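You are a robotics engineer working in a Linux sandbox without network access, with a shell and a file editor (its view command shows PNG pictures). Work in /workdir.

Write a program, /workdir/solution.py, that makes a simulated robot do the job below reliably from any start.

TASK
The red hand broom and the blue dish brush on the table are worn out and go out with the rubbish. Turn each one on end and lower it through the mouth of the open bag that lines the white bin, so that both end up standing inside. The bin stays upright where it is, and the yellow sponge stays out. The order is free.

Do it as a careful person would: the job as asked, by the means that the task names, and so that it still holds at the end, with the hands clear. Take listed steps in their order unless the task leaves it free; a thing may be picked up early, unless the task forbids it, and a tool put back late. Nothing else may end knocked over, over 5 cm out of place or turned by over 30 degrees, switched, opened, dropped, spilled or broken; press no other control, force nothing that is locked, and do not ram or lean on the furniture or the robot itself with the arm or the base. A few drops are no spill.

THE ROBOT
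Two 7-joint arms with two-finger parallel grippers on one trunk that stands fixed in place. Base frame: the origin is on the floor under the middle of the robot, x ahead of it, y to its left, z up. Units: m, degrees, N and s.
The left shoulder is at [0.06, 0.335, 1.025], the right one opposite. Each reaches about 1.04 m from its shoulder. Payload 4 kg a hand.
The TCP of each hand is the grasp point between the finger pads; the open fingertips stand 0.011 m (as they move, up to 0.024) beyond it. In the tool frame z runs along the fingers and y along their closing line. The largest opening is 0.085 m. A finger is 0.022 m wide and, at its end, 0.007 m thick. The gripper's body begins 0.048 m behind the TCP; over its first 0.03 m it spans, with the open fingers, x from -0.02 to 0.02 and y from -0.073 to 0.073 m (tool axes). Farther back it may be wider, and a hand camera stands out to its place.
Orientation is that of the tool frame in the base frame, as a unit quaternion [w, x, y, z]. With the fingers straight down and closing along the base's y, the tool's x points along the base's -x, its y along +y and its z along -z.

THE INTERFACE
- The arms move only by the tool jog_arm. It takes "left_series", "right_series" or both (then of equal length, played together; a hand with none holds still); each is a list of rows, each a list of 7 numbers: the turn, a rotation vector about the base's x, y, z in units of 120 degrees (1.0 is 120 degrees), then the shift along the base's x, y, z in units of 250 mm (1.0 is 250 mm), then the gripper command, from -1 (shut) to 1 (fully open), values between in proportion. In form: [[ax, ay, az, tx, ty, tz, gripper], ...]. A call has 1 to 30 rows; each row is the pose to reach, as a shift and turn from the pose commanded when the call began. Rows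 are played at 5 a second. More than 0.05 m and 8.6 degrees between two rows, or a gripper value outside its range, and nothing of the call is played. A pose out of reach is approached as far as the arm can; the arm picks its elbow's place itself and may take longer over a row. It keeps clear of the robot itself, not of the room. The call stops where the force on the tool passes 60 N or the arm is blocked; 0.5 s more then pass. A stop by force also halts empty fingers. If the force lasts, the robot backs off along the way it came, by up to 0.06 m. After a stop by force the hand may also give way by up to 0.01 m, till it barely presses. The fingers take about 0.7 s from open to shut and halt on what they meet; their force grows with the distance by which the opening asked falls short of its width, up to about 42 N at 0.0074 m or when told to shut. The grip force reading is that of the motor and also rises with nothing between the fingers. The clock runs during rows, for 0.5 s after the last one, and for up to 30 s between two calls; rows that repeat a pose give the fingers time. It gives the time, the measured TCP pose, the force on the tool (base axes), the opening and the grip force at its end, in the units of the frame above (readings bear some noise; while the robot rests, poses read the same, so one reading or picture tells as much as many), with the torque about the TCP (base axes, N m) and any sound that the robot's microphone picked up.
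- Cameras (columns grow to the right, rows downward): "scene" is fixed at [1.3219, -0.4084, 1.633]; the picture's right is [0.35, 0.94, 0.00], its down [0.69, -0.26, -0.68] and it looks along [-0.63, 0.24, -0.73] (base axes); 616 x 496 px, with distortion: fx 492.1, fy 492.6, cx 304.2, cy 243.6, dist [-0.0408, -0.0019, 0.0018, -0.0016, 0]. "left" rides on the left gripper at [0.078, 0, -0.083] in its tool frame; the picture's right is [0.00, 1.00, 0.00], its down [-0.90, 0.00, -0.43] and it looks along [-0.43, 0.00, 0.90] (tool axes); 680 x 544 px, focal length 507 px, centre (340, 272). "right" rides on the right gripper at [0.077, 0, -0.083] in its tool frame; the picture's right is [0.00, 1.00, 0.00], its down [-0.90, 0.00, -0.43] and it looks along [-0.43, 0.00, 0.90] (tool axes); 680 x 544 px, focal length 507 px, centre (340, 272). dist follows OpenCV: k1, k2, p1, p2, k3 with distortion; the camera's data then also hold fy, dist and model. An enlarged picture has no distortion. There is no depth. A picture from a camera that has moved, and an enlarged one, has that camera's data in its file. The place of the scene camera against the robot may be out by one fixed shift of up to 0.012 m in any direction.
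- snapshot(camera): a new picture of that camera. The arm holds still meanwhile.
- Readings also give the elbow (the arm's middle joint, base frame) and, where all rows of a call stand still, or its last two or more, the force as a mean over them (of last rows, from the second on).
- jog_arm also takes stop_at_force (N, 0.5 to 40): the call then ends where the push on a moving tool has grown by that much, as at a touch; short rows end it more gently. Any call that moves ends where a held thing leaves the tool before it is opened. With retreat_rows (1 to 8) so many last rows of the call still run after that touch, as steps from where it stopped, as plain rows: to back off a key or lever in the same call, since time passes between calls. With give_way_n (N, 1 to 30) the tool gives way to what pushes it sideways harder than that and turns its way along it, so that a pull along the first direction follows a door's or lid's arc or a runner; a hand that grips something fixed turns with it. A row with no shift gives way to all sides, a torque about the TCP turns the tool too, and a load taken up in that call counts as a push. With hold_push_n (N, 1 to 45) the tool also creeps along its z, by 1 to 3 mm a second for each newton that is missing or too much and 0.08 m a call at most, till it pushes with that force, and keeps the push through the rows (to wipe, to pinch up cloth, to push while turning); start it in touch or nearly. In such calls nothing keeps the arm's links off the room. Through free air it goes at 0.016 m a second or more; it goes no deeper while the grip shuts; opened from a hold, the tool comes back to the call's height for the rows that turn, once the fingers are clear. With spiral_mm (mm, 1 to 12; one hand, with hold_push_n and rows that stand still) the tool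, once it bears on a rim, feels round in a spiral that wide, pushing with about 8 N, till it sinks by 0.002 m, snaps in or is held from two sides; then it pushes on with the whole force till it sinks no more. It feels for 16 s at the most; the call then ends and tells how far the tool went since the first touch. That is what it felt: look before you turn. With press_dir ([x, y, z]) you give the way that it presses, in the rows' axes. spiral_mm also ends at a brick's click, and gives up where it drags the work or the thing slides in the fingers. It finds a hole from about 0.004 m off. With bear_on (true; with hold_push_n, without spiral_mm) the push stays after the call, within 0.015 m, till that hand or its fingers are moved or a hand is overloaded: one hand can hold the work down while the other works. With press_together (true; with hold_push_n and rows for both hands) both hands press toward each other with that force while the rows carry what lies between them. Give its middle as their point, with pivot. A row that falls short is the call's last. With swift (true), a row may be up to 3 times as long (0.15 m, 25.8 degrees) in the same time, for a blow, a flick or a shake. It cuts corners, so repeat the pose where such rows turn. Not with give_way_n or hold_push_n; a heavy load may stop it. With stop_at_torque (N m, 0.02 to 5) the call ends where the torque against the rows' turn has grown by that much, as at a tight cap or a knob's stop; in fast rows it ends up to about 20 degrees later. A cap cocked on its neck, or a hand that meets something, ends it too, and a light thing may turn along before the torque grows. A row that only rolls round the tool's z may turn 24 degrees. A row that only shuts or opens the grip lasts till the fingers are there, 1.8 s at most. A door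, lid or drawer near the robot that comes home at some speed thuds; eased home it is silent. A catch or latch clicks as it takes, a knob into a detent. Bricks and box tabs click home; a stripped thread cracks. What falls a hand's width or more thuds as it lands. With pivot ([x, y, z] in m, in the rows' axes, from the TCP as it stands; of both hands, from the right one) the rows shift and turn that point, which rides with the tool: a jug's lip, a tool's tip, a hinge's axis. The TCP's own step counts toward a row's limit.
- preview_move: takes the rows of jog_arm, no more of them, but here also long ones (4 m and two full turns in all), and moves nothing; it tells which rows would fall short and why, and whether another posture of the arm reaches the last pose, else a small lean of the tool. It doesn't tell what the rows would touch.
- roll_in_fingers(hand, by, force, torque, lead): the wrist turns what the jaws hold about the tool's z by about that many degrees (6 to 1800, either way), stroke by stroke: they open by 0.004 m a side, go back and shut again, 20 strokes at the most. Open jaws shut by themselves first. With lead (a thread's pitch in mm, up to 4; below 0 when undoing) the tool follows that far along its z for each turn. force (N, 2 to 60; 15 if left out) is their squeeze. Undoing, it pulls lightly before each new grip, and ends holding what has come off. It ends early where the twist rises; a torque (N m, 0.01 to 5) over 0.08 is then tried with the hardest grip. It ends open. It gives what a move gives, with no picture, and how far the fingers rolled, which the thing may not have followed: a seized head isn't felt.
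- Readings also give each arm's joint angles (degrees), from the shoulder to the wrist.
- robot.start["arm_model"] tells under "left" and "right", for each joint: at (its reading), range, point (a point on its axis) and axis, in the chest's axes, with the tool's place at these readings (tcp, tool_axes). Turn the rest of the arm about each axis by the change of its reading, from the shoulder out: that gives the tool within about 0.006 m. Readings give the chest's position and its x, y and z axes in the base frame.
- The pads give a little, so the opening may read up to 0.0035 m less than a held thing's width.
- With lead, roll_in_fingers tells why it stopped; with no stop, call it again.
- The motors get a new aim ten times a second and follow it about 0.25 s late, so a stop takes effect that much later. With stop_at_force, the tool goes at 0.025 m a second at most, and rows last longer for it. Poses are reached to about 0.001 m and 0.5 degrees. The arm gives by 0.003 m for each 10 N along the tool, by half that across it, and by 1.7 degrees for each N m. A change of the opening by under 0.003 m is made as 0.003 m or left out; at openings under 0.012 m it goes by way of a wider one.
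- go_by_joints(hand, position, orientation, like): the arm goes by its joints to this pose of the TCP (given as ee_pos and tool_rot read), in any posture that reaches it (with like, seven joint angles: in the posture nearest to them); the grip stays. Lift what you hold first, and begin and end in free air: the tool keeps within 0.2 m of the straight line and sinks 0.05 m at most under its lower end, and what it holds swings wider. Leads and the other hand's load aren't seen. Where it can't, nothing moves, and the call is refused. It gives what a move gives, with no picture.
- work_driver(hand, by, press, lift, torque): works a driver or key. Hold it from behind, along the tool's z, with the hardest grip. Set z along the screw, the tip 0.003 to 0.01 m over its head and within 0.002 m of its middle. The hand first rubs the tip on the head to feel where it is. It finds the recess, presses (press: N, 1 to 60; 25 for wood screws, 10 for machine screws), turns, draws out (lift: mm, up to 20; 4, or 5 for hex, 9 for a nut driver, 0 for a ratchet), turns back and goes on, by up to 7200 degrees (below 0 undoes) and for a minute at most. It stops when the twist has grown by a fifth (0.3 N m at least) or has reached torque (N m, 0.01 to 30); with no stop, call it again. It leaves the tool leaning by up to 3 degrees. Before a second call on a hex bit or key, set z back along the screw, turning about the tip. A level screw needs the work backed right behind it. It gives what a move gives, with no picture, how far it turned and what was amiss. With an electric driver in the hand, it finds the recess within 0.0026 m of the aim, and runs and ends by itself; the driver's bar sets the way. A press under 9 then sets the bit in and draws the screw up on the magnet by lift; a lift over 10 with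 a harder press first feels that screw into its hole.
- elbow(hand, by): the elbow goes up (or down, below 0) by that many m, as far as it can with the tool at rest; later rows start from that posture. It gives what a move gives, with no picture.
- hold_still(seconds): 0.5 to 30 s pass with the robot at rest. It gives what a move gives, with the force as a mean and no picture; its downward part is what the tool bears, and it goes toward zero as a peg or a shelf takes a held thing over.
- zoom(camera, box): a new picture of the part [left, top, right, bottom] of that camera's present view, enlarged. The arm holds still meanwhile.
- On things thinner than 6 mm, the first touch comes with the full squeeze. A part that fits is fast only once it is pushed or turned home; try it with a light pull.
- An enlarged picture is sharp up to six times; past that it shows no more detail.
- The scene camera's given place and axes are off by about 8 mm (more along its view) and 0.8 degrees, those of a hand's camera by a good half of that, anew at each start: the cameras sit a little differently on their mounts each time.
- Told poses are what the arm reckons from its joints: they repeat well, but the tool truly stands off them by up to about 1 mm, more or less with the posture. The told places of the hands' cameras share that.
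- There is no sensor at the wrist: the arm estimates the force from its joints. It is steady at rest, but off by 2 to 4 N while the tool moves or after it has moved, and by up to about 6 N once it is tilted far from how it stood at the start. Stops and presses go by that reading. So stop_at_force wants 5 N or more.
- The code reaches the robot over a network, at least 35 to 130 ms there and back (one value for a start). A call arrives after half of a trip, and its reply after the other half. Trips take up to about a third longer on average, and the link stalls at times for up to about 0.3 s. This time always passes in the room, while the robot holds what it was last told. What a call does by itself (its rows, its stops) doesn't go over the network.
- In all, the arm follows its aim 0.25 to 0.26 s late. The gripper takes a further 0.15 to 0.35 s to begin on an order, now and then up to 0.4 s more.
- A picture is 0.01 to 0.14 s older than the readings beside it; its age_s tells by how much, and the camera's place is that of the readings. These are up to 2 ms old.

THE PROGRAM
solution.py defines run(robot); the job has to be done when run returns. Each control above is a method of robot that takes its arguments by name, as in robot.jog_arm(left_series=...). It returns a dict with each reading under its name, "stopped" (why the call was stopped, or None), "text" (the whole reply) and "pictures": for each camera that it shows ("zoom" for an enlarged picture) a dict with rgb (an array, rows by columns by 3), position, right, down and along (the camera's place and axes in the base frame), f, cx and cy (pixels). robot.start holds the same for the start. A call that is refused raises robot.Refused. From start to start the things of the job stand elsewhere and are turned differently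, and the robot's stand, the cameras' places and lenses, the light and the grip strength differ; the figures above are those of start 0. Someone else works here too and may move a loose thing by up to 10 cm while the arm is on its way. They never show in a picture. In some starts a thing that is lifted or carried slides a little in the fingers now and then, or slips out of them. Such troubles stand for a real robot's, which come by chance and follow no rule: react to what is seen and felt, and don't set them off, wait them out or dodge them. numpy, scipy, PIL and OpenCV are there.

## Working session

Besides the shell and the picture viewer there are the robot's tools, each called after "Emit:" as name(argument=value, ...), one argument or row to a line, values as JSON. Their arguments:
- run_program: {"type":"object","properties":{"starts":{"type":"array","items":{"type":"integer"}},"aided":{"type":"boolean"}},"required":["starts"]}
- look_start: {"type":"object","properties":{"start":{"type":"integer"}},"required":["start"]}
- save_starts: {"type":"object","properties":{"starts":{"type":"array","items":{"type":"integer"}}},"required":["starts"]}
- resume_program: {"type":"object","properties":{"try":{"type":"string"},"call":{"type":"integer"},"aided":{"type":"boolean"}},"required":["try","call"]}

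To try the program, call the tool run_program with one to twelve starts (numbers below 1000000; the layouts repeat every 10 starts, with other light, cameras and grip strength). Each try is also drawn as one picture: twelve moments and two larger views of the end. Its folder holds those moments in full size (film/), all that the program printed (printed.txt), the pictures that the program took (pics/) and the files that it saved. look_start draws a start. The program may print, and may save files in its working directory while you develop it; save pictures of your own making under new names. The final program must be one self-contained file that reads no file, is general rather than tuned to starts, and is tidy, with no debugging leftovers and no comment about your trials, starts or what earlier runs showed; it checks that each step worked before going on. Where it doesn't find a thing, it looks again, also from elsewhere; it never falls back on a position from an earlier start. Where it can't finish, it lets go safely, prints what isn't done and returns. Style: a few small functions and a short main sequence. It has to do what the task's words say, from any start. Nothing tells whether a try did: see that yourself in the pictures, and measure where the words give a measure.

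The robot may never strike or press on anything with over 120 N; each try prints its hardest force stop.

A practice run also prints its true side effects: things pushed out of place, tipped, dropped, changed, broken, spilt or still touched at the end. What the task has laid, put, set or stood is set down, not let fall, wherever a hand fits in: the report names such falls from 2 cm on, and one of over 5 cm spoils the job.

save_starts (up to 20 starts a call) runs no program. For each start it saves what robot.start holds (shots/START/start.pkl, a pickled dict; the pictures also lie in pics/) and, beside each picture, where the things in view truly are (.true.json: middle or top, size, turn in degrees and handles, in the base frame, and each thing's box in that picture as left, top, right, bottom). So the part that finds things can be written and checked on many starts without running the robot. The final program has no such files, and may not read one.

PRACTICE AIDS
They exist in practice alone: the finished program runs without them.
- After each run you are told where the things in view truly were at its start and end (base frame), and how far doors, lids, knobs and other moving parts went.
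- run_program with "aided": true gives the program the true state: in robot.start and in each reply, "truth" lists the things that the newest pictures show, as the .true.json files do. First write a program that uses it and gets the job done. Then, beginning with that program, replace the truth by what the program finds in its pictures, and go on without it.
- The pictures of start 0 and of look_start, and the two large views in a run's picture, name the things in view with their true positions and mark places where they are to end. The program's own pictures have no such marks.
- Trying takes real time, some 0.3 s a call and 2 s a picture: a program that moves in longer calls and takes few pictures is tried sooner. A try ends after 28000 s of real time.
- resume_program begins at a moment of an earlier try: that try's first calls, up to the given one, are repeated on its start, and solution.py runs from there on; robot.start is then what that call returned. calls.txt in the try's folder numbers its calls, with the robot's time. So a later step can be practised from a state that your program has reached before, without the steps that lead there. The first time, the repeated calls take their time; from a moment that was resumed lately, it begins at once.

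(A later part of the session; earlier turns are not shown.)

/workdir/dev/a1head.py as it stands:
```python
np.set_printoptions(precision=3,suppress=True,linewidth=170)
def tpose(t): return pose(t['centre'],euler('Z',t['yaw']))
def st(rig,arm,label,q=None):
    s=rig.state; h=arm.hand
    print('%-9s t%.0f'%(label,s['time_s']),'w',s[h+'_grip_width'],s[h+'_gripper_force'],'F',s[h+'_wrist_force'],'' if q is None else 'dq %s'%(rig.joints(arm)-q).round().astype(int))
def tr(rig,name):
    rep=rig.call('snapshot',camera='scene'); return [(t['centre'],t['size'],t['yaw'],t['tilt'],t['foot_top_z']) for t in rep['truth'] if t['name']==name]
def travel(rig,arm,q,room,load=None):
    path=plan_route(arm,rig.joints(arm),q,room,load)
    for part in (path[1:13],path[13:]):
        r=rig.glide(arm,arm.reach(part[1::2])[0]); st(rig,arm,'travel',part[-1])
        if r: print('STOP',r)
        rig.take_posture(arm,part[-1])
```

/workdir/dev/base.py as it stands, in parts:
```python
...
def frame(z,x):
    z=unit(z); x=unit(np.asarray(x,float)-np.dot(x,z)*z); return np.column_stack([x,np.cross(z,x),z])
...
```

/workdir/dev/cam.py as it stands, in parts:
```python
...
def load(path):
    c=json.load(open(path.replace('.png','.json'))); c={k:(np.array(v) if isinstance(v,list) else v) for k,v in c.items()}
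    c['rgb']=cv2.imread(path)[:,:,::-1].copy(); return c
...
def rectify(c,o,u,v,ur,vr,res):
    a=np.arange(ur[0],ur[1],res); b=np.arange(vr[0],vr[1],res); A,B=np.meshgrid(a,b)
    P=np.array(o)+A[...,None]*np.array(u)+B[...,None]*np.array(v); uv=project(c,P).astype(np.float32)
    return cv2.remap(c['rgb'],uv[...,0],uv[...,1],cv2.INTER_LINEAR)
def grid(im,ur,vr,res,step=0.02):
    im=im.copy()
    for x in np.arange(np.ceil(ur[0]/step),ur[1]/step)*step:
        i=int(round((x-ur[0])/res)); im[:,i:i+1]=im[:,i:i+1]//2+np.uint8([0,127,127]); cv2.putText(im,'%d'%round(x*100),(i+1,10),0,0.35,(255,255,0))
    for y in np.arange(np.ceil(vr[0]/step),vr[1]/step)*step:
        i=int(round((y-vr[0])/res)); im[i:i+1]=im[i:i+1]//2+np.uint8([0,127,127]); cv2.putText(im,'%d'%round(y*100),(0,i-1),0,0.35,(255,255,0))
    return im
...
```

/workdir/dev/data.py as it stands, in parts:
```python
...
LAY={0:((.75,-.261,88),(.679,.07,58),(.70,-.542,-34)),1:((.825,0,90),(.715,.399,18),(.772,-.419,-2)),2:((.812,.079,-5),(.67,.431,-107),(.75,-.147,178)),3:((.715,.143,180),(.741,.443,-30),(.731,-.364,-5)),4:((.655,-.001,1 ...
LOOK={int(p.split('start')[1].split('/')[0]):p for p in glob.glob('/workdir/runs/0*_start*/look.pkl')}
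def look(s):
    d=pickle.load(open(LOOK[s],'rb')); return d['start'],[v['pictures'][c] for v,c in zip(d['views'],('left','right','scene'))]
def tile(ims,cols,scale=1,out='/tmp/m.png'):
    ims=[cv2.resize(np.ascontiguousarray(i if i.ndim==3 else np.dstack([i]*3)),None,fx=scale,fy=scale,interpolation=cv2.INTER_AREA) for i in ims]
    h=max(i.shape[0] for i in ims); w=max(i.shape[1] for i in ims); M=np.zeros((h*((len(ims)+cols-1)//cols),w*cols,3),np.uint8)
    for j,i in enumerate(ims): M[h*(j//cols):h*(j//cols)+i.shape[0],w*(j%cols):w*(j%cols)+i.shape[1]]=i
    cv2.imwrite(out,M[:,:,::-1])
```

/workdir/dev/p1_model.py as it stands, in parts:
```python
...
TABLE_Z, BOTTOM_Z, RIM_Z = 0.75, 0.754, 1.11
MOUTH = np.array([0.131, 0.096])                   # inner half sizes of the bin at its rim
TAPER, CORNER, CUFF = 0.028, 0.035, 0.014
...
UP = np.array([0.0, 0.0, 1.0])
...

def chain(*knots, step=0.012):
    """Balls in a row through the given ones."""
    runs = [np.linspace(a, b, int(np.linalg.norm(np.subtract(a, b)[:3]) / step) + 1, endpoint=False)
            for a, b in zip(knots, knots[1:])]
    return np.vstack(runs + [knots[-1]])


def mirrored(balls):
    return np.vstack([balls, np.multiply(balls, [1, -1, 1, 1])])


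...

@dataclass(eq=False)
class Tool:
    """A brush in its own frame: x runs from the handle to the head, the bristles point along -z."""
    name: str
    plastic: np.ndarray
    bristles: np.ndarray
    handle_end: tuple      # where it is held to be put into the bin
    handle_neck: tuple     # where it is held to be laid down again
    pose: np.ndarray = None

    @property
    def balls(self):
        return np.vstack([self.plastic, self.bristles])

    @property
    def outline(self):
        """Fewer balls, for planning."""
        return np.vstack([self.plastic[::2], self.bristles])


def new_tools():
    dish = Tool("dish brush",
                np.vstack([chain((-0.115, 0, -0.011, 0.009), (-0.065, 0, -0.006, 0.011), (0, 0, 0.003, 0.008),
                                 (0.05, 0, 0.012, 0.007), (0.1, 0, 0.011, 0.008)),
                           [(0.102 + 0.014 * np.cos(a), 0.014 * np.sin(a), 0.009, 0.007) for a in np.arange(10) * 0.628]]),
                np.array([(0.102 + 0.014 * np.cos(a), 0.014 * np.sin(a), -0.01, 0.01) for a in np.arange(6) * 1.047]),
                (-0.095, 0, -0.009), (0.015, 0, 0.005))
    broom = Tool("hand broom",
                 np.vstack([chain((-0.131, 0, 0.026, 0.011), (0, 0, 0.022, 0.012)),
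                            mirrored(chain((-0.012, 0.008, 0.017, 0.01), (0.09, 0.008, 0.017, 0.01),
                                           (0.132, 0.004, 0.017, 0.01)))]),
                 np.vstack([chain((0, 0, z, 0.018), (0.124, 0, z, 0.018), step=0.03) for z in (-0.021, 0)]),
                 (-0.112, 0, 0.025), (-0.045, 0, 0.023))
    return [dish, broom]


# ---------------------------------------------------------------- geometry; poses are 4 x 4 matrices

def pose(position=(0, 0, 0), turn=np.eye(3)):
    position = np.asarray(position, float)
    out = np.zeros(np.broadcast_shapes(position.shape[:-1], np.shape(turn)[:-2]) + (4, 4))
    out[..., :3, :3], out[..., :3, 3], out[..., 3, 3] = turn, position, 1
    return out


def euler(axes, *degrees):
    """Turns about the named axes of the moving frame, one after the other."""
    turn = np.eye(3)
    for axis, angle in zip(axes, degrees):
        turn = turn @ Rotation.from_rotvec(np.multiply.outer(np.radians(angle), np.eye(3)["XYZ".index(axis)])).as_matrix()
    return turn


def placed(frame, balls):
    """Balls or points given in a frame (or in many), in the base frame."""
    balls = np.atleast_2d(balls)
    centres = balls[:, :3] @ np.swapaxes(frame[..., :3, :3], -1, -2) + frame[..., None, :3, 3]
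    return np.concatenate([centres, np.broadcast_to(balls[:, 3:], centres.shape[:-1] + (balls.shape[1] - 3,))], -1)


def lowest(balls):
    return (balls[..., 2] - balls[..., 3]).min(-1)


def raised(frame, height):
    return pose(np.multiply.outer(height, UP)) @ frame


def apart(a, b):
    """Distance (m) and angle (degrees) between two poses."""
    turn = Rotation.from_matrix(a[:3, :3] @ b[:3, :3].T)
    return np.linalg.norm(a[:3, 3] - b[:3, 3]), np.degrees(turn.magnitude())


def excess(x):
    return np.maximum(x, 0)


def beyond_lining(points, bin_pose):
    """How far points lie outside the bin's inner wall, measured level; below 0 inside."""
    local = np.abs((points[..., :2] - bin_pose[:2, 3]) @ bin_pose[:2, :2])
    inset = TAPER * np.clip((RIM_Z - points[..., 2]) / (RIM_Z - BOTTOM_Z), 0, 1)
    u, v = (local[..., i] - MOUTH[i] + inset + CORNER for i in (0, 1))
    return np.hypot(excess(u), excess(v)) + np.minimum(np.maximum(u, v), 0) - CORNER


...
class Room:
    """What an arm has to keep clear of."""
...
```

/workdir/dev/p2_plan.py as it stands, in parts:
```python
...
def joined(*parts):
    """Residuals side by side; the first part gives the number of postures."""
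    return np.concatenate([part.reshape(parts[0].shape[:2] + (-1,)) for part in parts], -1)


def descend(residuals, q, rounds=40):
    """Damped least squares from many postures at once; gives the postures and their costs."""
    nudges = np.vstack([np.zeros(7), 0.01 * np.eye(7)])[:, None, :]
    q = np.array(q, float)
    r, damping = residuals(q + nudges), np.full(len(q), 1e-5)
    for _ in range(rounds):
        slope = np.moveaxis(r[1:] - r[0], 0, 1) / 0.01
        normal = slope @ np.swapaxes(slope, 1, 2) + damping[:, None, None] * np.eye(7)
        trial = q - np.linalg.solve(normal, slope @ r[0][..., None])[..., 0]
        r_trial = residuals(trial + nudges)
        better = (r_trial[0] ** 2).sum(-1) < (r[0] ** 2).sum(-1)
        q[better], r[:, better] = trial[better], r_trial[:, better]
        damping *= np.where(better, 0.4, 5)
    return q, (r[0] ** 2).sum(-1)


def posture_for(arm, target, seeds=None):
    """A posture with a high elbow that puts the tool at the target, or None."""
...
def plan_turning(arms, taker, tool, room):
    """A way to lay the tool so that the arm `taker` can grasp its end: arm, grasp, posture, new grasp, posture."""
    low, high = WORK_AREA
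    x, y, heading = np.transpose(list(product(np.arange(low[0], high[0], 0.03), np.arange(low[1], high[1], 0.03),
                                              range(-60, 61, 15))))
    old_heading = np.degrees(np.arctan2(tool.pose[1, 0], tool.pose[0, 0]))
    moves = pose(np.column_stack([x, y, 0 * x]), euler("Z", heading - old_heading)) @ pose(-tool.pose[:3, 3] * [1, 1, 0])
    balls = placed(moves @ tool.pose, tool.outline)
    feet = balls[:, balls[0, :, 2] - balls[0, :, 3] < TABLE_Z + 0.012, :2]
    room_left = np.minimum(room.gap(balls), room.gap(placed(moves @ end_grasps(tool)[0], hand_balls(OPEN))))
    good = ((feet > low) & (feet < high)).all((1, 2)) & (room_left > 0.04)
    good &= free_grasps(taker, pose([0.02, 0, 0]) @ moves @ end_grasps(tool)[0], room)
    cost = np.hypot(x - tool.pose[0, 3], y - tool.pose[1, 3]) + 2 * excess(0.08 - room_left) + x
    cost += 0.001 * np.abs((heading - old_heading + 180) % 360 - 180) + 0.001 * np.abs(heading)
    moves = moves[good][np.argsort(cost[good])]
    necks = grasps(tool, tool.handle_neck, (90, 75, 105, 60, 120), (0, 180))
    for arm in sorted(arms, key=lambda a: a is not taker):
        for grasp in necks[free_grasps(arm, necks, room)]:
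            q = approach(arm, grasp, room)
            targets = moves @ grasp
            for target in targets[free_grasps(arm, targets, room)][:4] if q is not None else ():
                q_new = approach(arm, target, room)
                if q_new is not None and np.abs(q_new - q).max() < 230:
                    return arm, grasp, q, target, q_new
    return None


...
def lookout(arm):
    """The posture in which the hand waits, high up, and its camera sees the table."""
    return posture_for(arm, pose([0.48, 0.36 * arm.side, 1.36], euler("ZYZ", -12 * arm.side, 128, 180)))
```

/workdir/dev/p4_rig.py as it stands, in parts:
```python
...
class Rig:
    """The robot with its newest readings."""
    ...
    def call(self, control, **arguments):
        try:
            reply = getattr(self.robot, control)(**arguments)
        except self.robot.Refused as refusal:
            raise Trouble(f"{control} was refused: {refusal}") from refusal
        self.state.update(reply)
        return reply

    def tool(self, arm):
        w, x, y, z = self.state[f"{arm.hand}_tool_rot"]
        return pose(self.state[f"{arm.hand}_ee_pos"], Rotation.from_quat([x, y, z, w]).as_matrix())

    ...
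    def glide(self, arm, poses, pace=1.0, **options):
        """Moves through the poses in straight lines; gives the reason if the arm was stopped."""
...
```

```bash
cd /workdir/dev; cat a1head.py > c2.py; cat >> c2.py <<'EOF'
def run(robot):
    rig=Rig(robot); room=Room(pose([0.825,0,0],euler('Z',90)),np.zeros((0,4)))
    for arm,(x,y) in zip(rig.arms,((.886,.31),(.801,-.3))):
        rig.glide(arm,[pose([-0.06,0,0.12])@rig.tool(arm)]); travel(rig,arm,lookout(arm),room)
        for cam,R in (((x,y,1.07),euler('ZYZ',0,180-25.5,180)),((x-0.32,y,0.84),euler('ZYZ',0,90+30,0))):
            P=pose(np.array(cam)-R@[0.078,0,-0.083],R); q=posture_for(arm,P); print(q)
            if q is None: continue
            travel(rig,arm,q,room); rig.call('snapshot',camera=arm.hand)
        travel(rig,arm,lookout(arm),room)
EOF
cat p1_model.py p2_plan.py p4_rig.py c2.py > ../solution.py
```

```text
(no output)
```

Emit:
run_program(
  starts=[17],
  aided=true,
)

```text
start 17: the program ran to its end; ended at 75 s after 31 calls; force stops 0; side effects: none; picture: runs/021_start17/film.png
truly, at the start (base frame, m): hand brush middle [0.886, 0.31, 0.789], turned -93.0 degrees; dish brush middle [0.801, -0.3, 0.77], turned -87.0 degrees; rubbish bin middle [0.825, 0.0, 0.93], turned 90.0 degrees
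truly, at the end (base frame, m): hand brush middle [0.886, 0.31, 0.789], turned -93.0 degrees; dish brush middle [0.801, -0.3, 0.77], turned -87.0 degrees
travel    t5 w 0.0853 0.0 F [-1.0, 0.4, 1.9] dq [-16   0 -15   0   0   0   0]
travel    t9 w 0.0853 0.0 F [0.1, -0.3, 2.8] dq [-40   1 -25  -1 -16   6  12]
[ 2.57  55.022  2.98  39.513 -2.135 59.989 -0.739]
travel    t15 w 0.0853 0.0 F [-1.2, -1.2, 2.1] dq [ 3  0  4  0 -2  0  2]
travel    t18 w 0.0853 0.1 F [0.0, -0.6, 0.0] dq [  4   0  12   0 -12   1   4]
[ 17.35   44.699  19.633 126.03    5.519 -49.255 163.   ]
travel    t22 w 0.0853 0.0 F [-0.1, -1.0, 1.9] dq [ -2   0  -3   0  21   0 -19]
travel    t26 w 0.0853 0.0 F [-0.1, -1.1, 1.4] dq [ 22  12  34   1  16  -7 -35]
travel    t32 w 0.0853 0.0 F [0.1, 0.2, 4.5] dq [  6   0   8   0 -15   1  14]
travel    t38 w 0.0853 0.1 F [0.1, 0.5, 3.3] dq [ 6 -1  3  0  3 -1 -2]
travel    t42 w 0.0853 0.1 F [-0.6, 0.8, -2.3] dq [-23   3 -28   0   5   0  -4]
travel    t48 w 0.0853 0.0 F [-2.3, 0.2, -3.4] dq [-38   2 -24  -1 -15   5  11]
[ 3.91  40.971  2.101 67.854 -0.331 45.717 -2.471]
travel    t53 w 0.0853 0.0 F [-1.5, 1.4, -2.0] dq [ 2  0  3  0 -1  0  1]
travel    t56 w 0.0853 0.0 F [-0.2, 0.7, -1.7] dq [  6   0  12   1 -12   0   8]
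[ -27.224   55.491  -47.765  139.144  -22.552  -72.397 -140.828]
travel    t60 w 0.0853 0.0 F [-2.1, -0.3, -3.3] dq [-11   4 -18   0 -25  -7  34]
travel    t65 w 0.0853 0.0 F [0.2, -0.7, -2.9] dq [-4  5 -7  0 -2 -3  7]
travel    t70 w 0.0853 0.0 F [-1.5, -0.5, -4.6] dq [ 1  0  2  0  3  1 -3]
travel    t73 w 0.0853 0.1 F [0.5, -0.2, -4.1] dq [-40   1 -25  -1 -16   6  12]
```

```bash
cd /workdir/dev; ls ../runs/021_start17/pics; cat > shape.py <<'EOF'
from data import *
from cam import load,rectify,grid,project
exec(open('p1_model.py').read())
fs=[f for f in sorted(glob.glob('/workdir/runs/021_start17/pics/*.png')) if '000_' not in f]
dish,broom=new_tools(); ims=[]
for t,P,(top,side),zt in ((broom,pose([.886,.31,.789],euler('Z',-93)),fs[:2],.022),(dish,pose([.801,-.3,.77],euler('Z',-87)),fs[2:],.003)):
    for f,o,v in ((top,P[:3,3]+zt*UP,P[:3,1]),(side,P[:3,3],-UP)):
        c=load(f); ur,vr,res=(-.16,.16),(-.045,.045),0.0002
        im=grid(np.uint8(255*(rectify(c,o,P[:3,0],v,ur,vr,res)/255)**.7),ur,vr,res)
        for b in placed(P,t.balls):
            d=b[:3]-o; cv2.circle(im,(int((d@P[:3,0]-ur[0])/res),int((d@v-vr[0])/res)),int(b[3]/res),(0,255,0),1)
        ims.append(im)
tile(ims,1)
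EOF
python3 shape.py
```

```text
000_left.json
000_left.png
000_right.json
000_right.png
000_scene.json
000_scene.png
011_left.json
011_left.png
018_left.json
018_left.png
034_right.json
034_right.png
039_right.json
039_right.png
```

View /tmp/m.png

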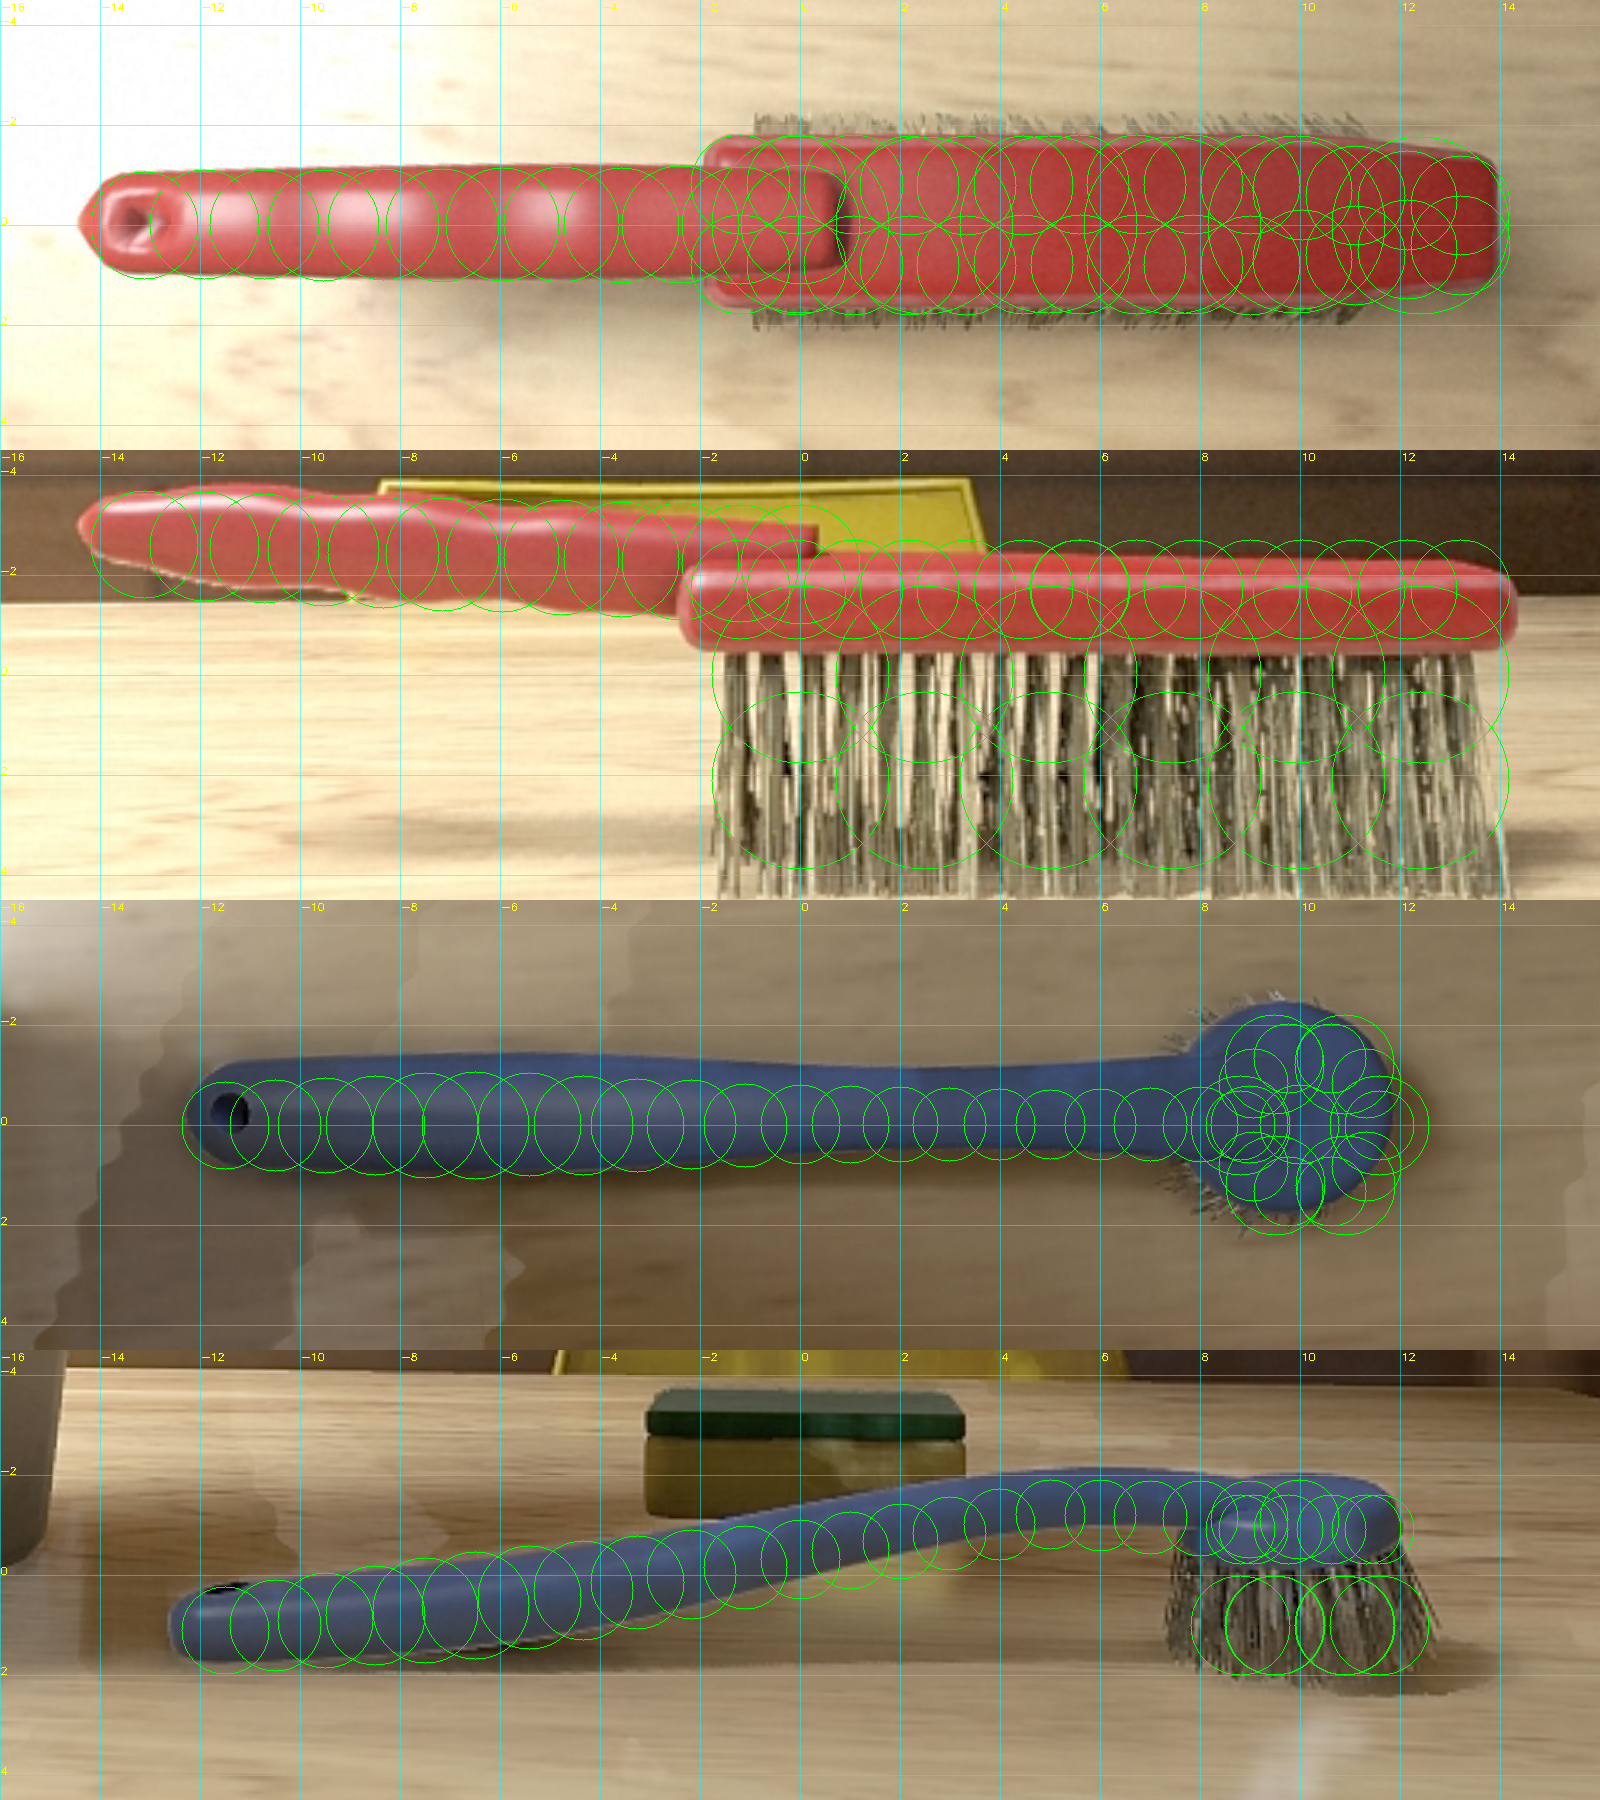

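```bash
cd /workdir/dev; python3 - <<'EOF'
from data import *
from cam import load,rectify,grid,project
exec(open('p1_model.py').read())
ims=[]
for s,k in ((0,1),(10,1),(20,1),(3,0),(13,0),(22,0),(2,2),(4,2),(7,2),(9,2),(18,2),(12,2)):
    st,v=look(s); x,y,yaw=LAY[s%10][0]; B=pose([x,y,1.11],euler('Z',yaw)); ur,vr,res=(-.18,.18),(-.14,.14),0.0008
    im=np.uint8(255*(rectify(v[k],B[:3,3],B[:3,0],-B[:3,1],ur,vr,res)/255)**.55)
    A,C=np.meshgrid(np.arange(*ur,res),np.arange(*vr,res)); o=beyond_lining(np.dstack([A,C,0*A+1.11]),np.eye(4))
    im[(abs(o)<.0004)|(abs(o-CUFF)<.0004)]=(0,255,0); cv2.putText(im,'%d %d'%(s,k),(5,20),0,.7,(255,0,0),2); ims.append(im)
tile(ims,4)
EOF
```

```text
(no output)
```

View /tmp/m.png

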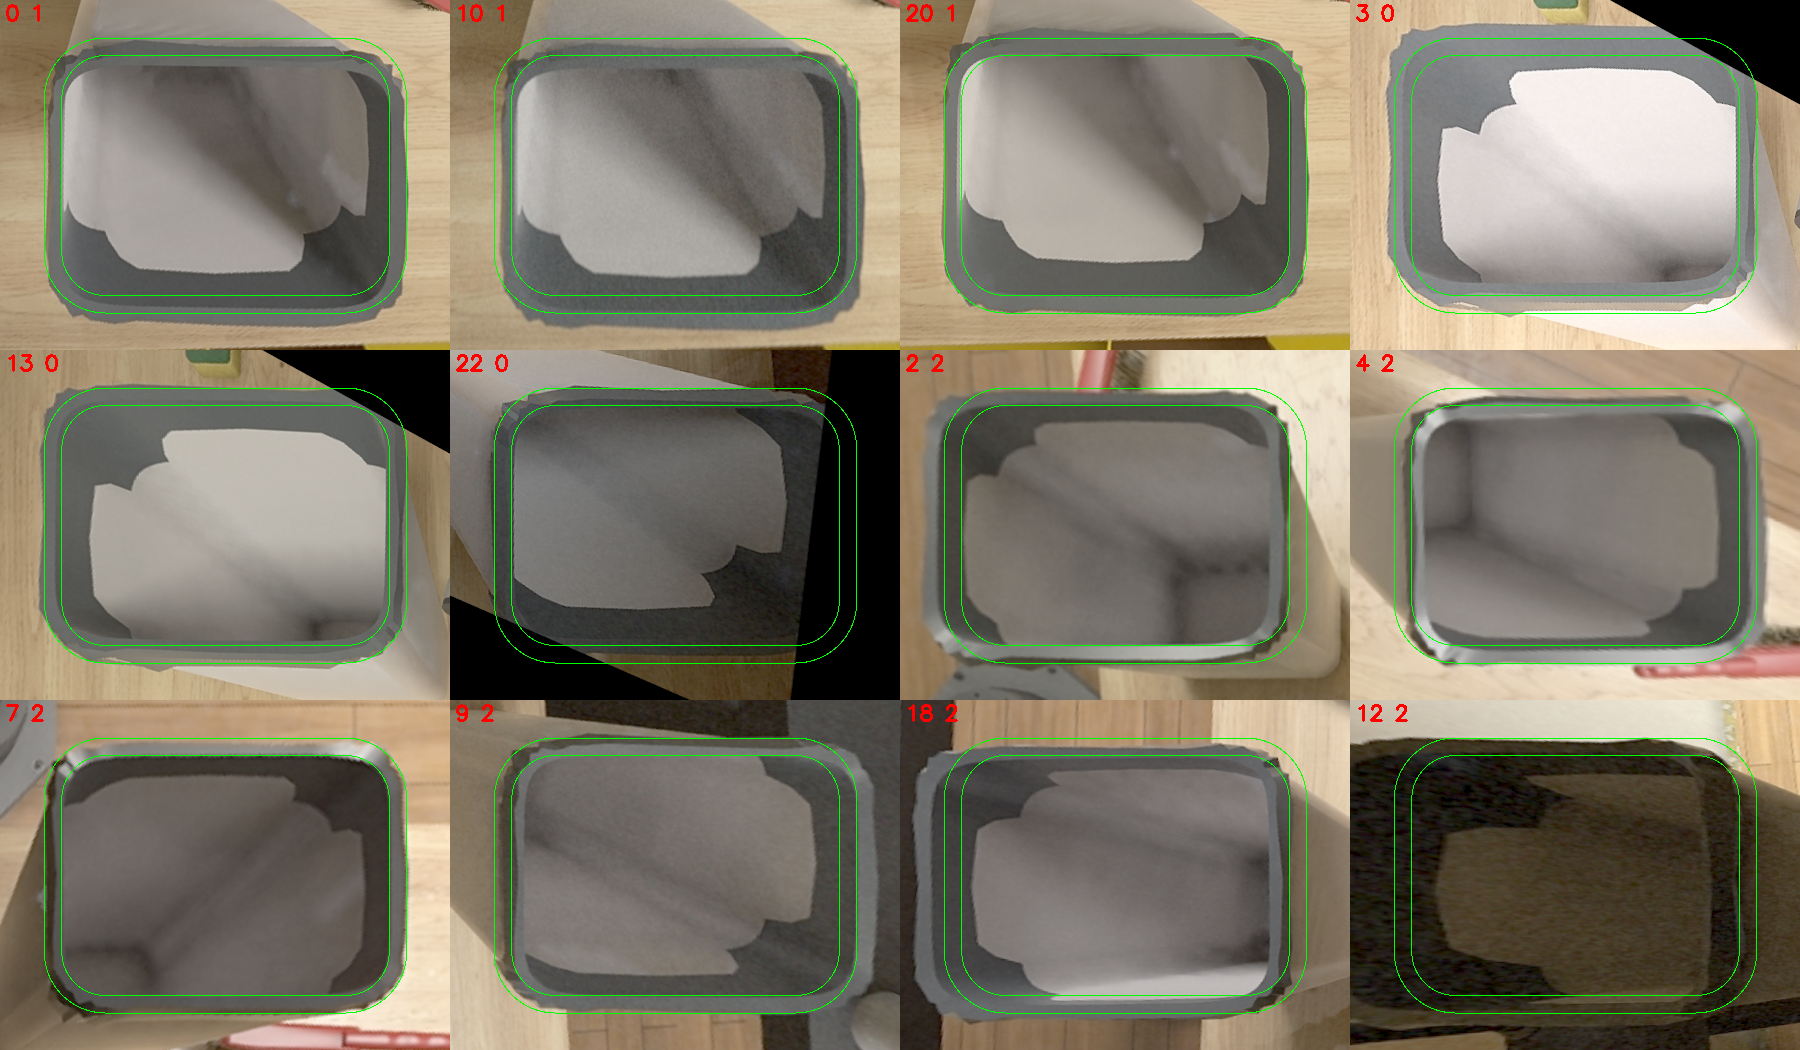

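```bash
cd /workdir/dev; cp p1_model.py old_p1.py; cp p2_plan.py old_p2.py; python3 - <<'EOF'
s=open('p1_model.py').read()
a=s.index('@dataclass(eq=False)\nclass Tool'); b=s.index('# ---------------------------------------------------------------- geometry')
s=s[:a]+'''@dataclass(eq=False)
class Tool:
    """A brush in its own frame: x runs from the handle to the head, the bristles point along -z."""
    name: str
    colour: str
    ribs: list             # rows of balls that, with their mirror images, make up the plastic
    bristles: np.ndarray
    rests: list            # pitch and roll in which it can lie on the table
    handle_end: tuple      # where it is held to be put into the bin
    handle_neck: tuple     # where it is held to be laid down again
    pose: np.ndarray = None

    def __post_init__(self):
        self.plastic = mirrored(np.vstack([chain(*rib, step=0.007) for rib in self.ribs]))
        self.balls = np.vstack([mirrored(chain(*rib, step=0.03)) for rib in self.ribs] + [self.bristles])


def new_tools():
    circle = np.array([(np.cos(a), np.sin(a), 0, 0) for a in np.radians(range(0, 360, 45))])
    dish = Tool("dish brush", "blue",
                [[(-0.116, 0.001, -0.011, 0.008), (-0.1, 0.003, -0.009, 0.0085), (-0.05, 0.003, -0.004, 0.0085),
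                  (0, 0.0025, 0.006, 0.0065), (0.05, 0.003, 0.014, 0.0055), (0.098, 0.003, 0.012, 0.007)],
                 list((0.099, 0, 0.011, 0.007) + 0.014 * circle[:5])],
                (0.1, 0, -0.01, 0.01) + 0.015 * circle,
                [(0, 0), (0, 180), (0, 100), (0, -100)], (-0.095, 0, -0.009), (0.015, 0, 0.008))
    broom = Tool("hand broom", "red",
                 [[(-0.136, 0, 0.029, 0.006), (-0.12, 0.002, 0.028, 0.009), (-0.002, 0.002, 0.021, 0.0095)],
                  [(-0.014, 0.009, 0.015, 0.008), (0.1, 0.009, 0.015, 0.008), (0.133, 0.005, 0.015, 0.008)]],
                 np.vstack([chain((0, 0, z, 0.018), (0.124, 0, z, 0.018), step=0.03) for z in (-0.021, 0)]),
                 [(0, 0), (3, 180), (0, 90), (0, -90)], (-0.104, 0, 0.027), (-0.045, 0, 0.023))
    return [dish, broom]


'''+s[b:]
s=s.replace('def chain(*knots, step=0.012)','def chain(*knots, step)')
open('p1_model.py','w').write(s)
s=open('p2_plan.py').read().replace('.outline','.balls')
s=s.replace('''def descend(residuals, q, rounds=40):
    """Damped least squares from many postures at once; gives the postures and their costs."""
    nudges = np.vstack([np.zeros(7), 0.01 * np.eye(7)])[:, None, :]
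    q = np.array(q, float)
''','''def descend(residuals, q, rounds=40):
    """Damped least squares from many guesses at once; gives the results and their costs."""
    q = np.array(q, float)
    unit = np.eye(q.shape[1])
    nudges = np.vstack([0 * unit[0], 0.01 * unit])[:, None, :]
''').replace('damping[:, None, None] * np.eye(7)','damping[:, None, None] * unit').replace('the first part gives the number of postures','the first part gives the number of guesses')
open('p2_plan.py','w').write(s)
EOF
cat > p3_vision.py <<'EOF'


# ---------------------------------------------------------------- seeing

class View:
    """A picture as log tones, freed of distortion; `error` is how far its camera may sit off (m)."""

    def __init__(self, picture, error):
        lens = np.array([[picture["f"], 0, picture["cx"]], [0, picture.get("fy", picture["f"]), picture["cy"]], [0, 0, 1]])
        rgb = cv2.undistort(np.ascontiguousarray(picture["rgb"]), lens, np.array(picture.get("dist", np.zeros(5)), float))
        self.tones = np.log(cv2.GaussianBlur(rgb.astype(np.float32), (0, 0), 0.9) + 3)
        self.matrix = lens @ np.array([picture["right"], picture["down"], picture["along"]])
        self.position, self.error = np.array(picture["position"]), error

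    def sample(self, image, points):
        """What the image holds where the points appear; nan outside it."""
        u, v, depth = np.moveaxis((points[..., :3] - self.position) @ self.matrix.T, -1, 0)
        u, v = (np.rint(w / np.maximum(depth, 1e-3)).astype(int) for w in (u, v))
        seen = (depth > 0.01) & (u >= 0) & (v >= 0) & (u < image.shape[1]) & (v < image.shape[0])
        return np.where(seen, image[v * seen, u * seen], np.nan)

    def rays(self, pixels):
        rays = np.insert(np.asarray(pixels, float), 2, 1, -1) @ np.linalg.inv(self.matrix).T
        return rays / np.linalg.norm(rays, axis=-1, keepdims=True)

    def on_level(self, pixels, height):
        rays = self.rays(pixels)
        return self.position + rays * (height - self.position[2]) / np.minimum(rays[..., 2:], -1e-3)


def rim_line(offset):
    """Points round the bin's mouth, that far outside its inner edge, in the bin's frame."""
    half, radius = MOUTH - CORNER, CORNER + offset
    quarter = [(x, half[1] + radius) for x in np.linspace(0.01, half[0], 5)] + [half + 0.707 * radius] \
        + [(half[0] + radius, y) for y in np.linspace(0.01, half[1], 4)]
    return np.insert(np.vstack([np.multiply(quarter, signs) for signs in product((1, -1), repeat=2)]), 2, RIM_Z, 1)


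def cuff_contrast(views, places):
    """How well the bag's dark cuff shows if the bin stands at x, y, heading."""
    frames = pose(places * [1, 1, 0], euler("Z", places[:, 2]))
    inner, cuff, outer = (placed(frames, rim_line(CUFF * share)) for share in (-0.5, 0.5, 1.5))
    total = 0
    for view in views:
        inside, dark, outside = (view.sample(view.tones[..., 0], line) for line in (inner, cuff, outer))
        near_side = ((inner - cuff) * (cuff - view.position)).sum(-1) > 0
        steps = np.clip([outside - dark, (inside - dark) * near_side], 0, 0.35)
        total = total + np.nansum(steps, (0, -1)) * 0.005 / view.error
    return total


def find_bin(views):
    """The bin's pose and how clearly it shows."""
    places = np.array(list(product(np.arange(0.56, 1.1, 0.012), np.arange(-0.5, 0.5, 0.012), range(0, 180, 10))))
    scores = np.concatenate([cuff_contrast(views, part) for part in np.array_split(places, 20)])
    place = places[scores.argmax()]
    for steps in ((0.004, 0.004, 2.5), (0.003, 0.003, 1.2)):
        places = place + np.array(list(product(range(-5, 6), repeat=3))) * steps
        scores = cuff_contrast(views, places)
        place = np.average(places, 0, (scores / max(scores.max(), 1e-9)) ** 12 + 1e-9)
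    return pose(place * [1, 1, 0], euler("Z", place[2])), scores.max()
EOF
cat > t_bin.py <<'EOF'
from data import *
import time
for f in ('p1_model','p2_plan','p3_vision'): exec(open(f+'.py').read())
E=[]
for s in sorted(LOOK):
    st,v=look(s); V=[View(p,e) for p,e in zip(v,(.005,.005,.013))]; t=time.time(); B,sc=find_bin(V); x,y,yaw=LAY[s%10][0]
    e=np.r_[1000*(B[:2,3]-[x,y]),(np.degrees(np.arctan2(B[1,0],B[0,0]))-yaw+90)%180-90]; E.append(e)
    print(s,e.round(1),'%.1f'%sc,'t%.1f'%(time.time()-t))
E=np.array(E); print(E.mean(0),E.std(0),np.abs(E).max(0))
EOF
python3 t_bin.py
```

```text
0 [ 6.2 -1.3 -2.8] 19.1 t1.5
1 [-4.6  1.9  1.8] 21.9 t1.3
2 [-6.6 -4.9 -0.7] 22.9 t1.4
3 [  2.8 -10.9   1.3] 23.7 t1.4
4 [ 0.4 -3.9 -0.1] 22.6 t1.4
5 [-6.9 -1.3 -0.8] 22.5 t1.2
6 [-9.9 -4.7  0.2] 25.7 t1.4
7 [ 5.1 -1.1  0.6] 19.9 t1.2
8 [-5.1  0.6  1.7] 18.7 t1.3
9 [ 1.8 -4.   0.4] 20.8 t1.3
10 [ 6.3  2.4 -1.1] 18.2 t1.4
11 [ 2.9 -1.6 -2. ] 23.5 t1.3
12 [ 2.8 -0.9  1.2] 19.4 t1.2
13 [ 0.9 -4.9 -0.8] 22.7 t1.4
14 [-4.4 -4.2  2.3] 23.0 t1.2
15 [-4.4 -1.4 -0.2] 24.0 t1.4
16 [-3.1 -4.1 -1.1] 29.4 t1.2
17 [-4.3 -2.9 -1. ] 24.3 t1.3
18 [-5.6 -4.4 -0.1] 24.5 t1.2
19 [ 2.6 -5.9 -0. ] 22.2 t1.3
20 [-3.9 -0.1 -0.7] 19.5 t1.3
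22 [ 1.3 -0.7  1.3] 22.2 t1.5
24 [-2.7 -1.4  0.7] 21.8 t1.3
25 [-2.9  0.9 -0. ] 25.4 t1.3
[-1.298 -2.452  0.002] [4.403 2.862 1.197] [ 9.857 10.95   2.766]
```

```bash
cd /workdir/dev; cat >> p3_vision.py <<'EOF'


def patches(view, colour):
    """The mask of a colour, and the outlines of its largest patches."""
    r, g, b = np.moveaxis(view.tones, -1, 0)
    tint = {"blue": b - r, "red": 0.75 * (r - g - 0.7 * excess(g - b)), "green": g - r - 0.5 * excess(b - g)}[colour]
    core = cv2.erode(tint, np.ones((3, 3)))
    level = max(0.16, 0.4 * core.max())
    _, labels = cv2.connectedComponents(cv2.morphologyEx(np.uint8(tint > level), cv2.MORPH_CLOSE, np.ones((3, 3))))
    mask = np.uint8(np.isin(labels, labels[core > max(0.29, 0.6 * core.max())]) & (labels > 0))
    outlines = sorted(cv2.findContours(mask, cv2.RETR_EXTERNAL, cv2.CHAIN_APPROX_NONE)[0], key=len, reverse=True)
    size = np.array(mask.shape[::-1])
    outlines = [line[((line > 2) & (line < size - 3)).all(-1)] for line in outlines[:5]]
    return mask, [line for line in outlines if len(line) > 24]


def fit_tool(tool, views, guesses, centres, spread):
    """The pose in which the tool matches its outlines best, or None if too little of it shows there.

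    Each guess may shift and turn in the frame of its centre by about `spread` (m, degrees); so may the cameras."""
    seen = [(view, mask, np.vstack(lines)) for view in views for mask, lines in [patches(view, tool.colour)] if lines]
    if not seen:
        return None
    rays = np.array([view.rays(line[np.linspace(0, len(line) - 1, 70).astype(int)]) for view, _, line in seen])
    weights = np.array([[min(0.6, len(line) / 400)] for _, _, line in seen])
    eyes = np.array([view.position for view, _, _ in seen])
    play = [[view.error * (0.7 + np.linalg.norm(view.position - guesses[0, :3, 3]))] for view, _, _ in seen]
    relative = np.linalg.inv(centres) @ guesses

    def unpack(p):
        step = p[..., :6] * spread
        frames = centres @ pose(step[..., :3], euler("ZYX", step[..., 5], step[..., 4], step[..., 3])) @ relative
        return frames, p[..., 6:].reshape(p.shape[:-1] + (-1, 3)) * play

    def misfit(p, scale):
        frames, shifts = unpack(p)
        turn, balls = frames[..., :3, :3], tool.plastic
        along = rays @ turn[..., None, :, :]
        feet = ((eyes + shifts - frames[..., None, :3, 3]) @ turn)[..., None, :]
        feet = feet - (feet * along).sum(-1, keepdims=True) * along
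        squares = (balls[:, :3] ** 2).sum(-1) - 2 * feet[0] @ balls[:, :3].T - (along[0] @ balls[:, :3].T) ** 2
        nearest = balls[(np.sqrt(excess(squares + (feet[0] ** 2).sum(-1, keepdims=True))) - balls[:, 3]).argmin(-1)]
        gaps = np.linalg.norm(np.cross(nearest[..., :3] - feet, along), axis=-1) - nearest[..., 3]
        return joined(weights * gaps / np.hypot(gaps, scale) * np.where(gaps < 0, 0.7, 1), p)

    p = np.zeros((len(guesses), 6 + 3 * len(seen)))
    for scale in (0.025, 0.008, 0.003):
        p, cost = descend(lambda p: misfit(p, scale), p, rounds=9)
    frames, shifts = unpack(p)
    shown = np.array([view.sample(mask, placed(frames, tool.plastic)[..., :3] - shifts[:, i, None])
                      for i, (view, mask, _) in enumerate(seen)])
    cover = (shown > 0).any(0).mean(-1)
    best = (cost - 15 * cover).argmin()
    DEBUG.update(cost=cost, cover=cover, best=best, frames=frames, p=p)
    return frames[best] if cover[best] > 0.45 else None


def find_on_table(tool, views):
    """Where the tool lies on the table, or None."""
    guesses = []
    for view, (pitch, roll) in product(views, tool.rests):
        rest = pose(turn=euler("YX", -pitch, roll))
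        rest = raised(rest, TABLE_Z - lowest(placed(rest, tool.balls)))
        for line in patches(view, tool.colour)[1][:2]:
            points = view.on_level(line, placed(rest, tool.plastic)[:, 2].mean())[:, :2]
            x, y = points.mean(0)
            dx, dy = np.linalg.svd(points - (x, y), full_matrices=False)[2][0]
            if 0.45 < x < 1.3 and abs(y) < 0.8:
                guesses += [pose([x, y, 0], euler("Z", np.degrees(np.arctan2(dy, dx)) + flip)) @ rest for flip in (0, 180)]
    if not guesses:
        return None
    guesses = np.array(guesses)
    return fit_tool(tool, views, guesses, pose(guesses[:, :3, 3]), (0.1, 0.1, 0.001, 0.5, 0.5, 40))
EOF
cat > t_tool.py <<'EOF'
from data import *
import time,sys
DEBUG={}
for f in ('p1_model','p2_plan','p3_vision'): exec(open(f+'.py').read())
E=[]
def desc(P): return np.r_[P[:3,3],np.degrees(np.arctan2(P[1,0],P[0,0])),np.degrees(np.arccos(P[2,2]))]
if __name__=='__main__':
  for s in sorted(LOOK):
    st,v=look(s); V=[View(p,e) for p,e in zip(v,(.005,.005,.011))]; line='%2d'%s
    for tool,(x,y,yaw),z in zip(new_tools(),LAY[s%10][:0:-1],(.77,.789)):
        t=time.time(); P=find_on_table(tool,V)
        if P is None: line+=' NONE'; continue
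        d=desc(P); e=np.r_[1000*(d[:3]-[x,y,z]),(d[3]-yaw+180)%360-180,d[4]]; E.append(e)
        sc=DEBUG['cost']-15*DEBUG['cover']; other=[c for c,F in zip(sc,DEBUG['frames']) if apart(F,P)[1]>30]
        line+=' | %s cost %4.1f cov %.2f margin %4.1f t%.1f'%(np.array2string(e,formatter={'float':lambda a:'%5.1f'%a}),DEBUG['cost'][DEBUG['best']],DEBUG['cover'][DEBUG['best']],min(other)-sc.min(),time.time()-t)
    print(line)
  E=np.array(E); print(E.mean(0),E.std(0),np.abs(E).max(0))
EOF
python3 t_tool.py
```

```text
Traceback (most recent call last):
  File "/workdir/dev/t_tool.py", line 11, in <module>
    t=time.time(); P=find_on_table(tool,V)
                     ~~~~~~~~~~~~~^^^^^^^^
  File "<string>", line 134, in find_on_table
  File "<string>", line 109, in fit_tool
  File "<string>", line 23, in descend
  File "<string>", line 109, in <lambda>
  File "<string>", line 97, in misfit
  File "<string>", line 93, in unpack
  File "<string>", line 94, in euler
  File "scipy/spatial/transform/_rotation.pyx", line 1280, in scipy.spatial.transform._rotation.Rotation.from_rotvec
ValueError: Expected `rot_vec` to have shape (3,) or (N, 3), got (13, 16, 3)
```

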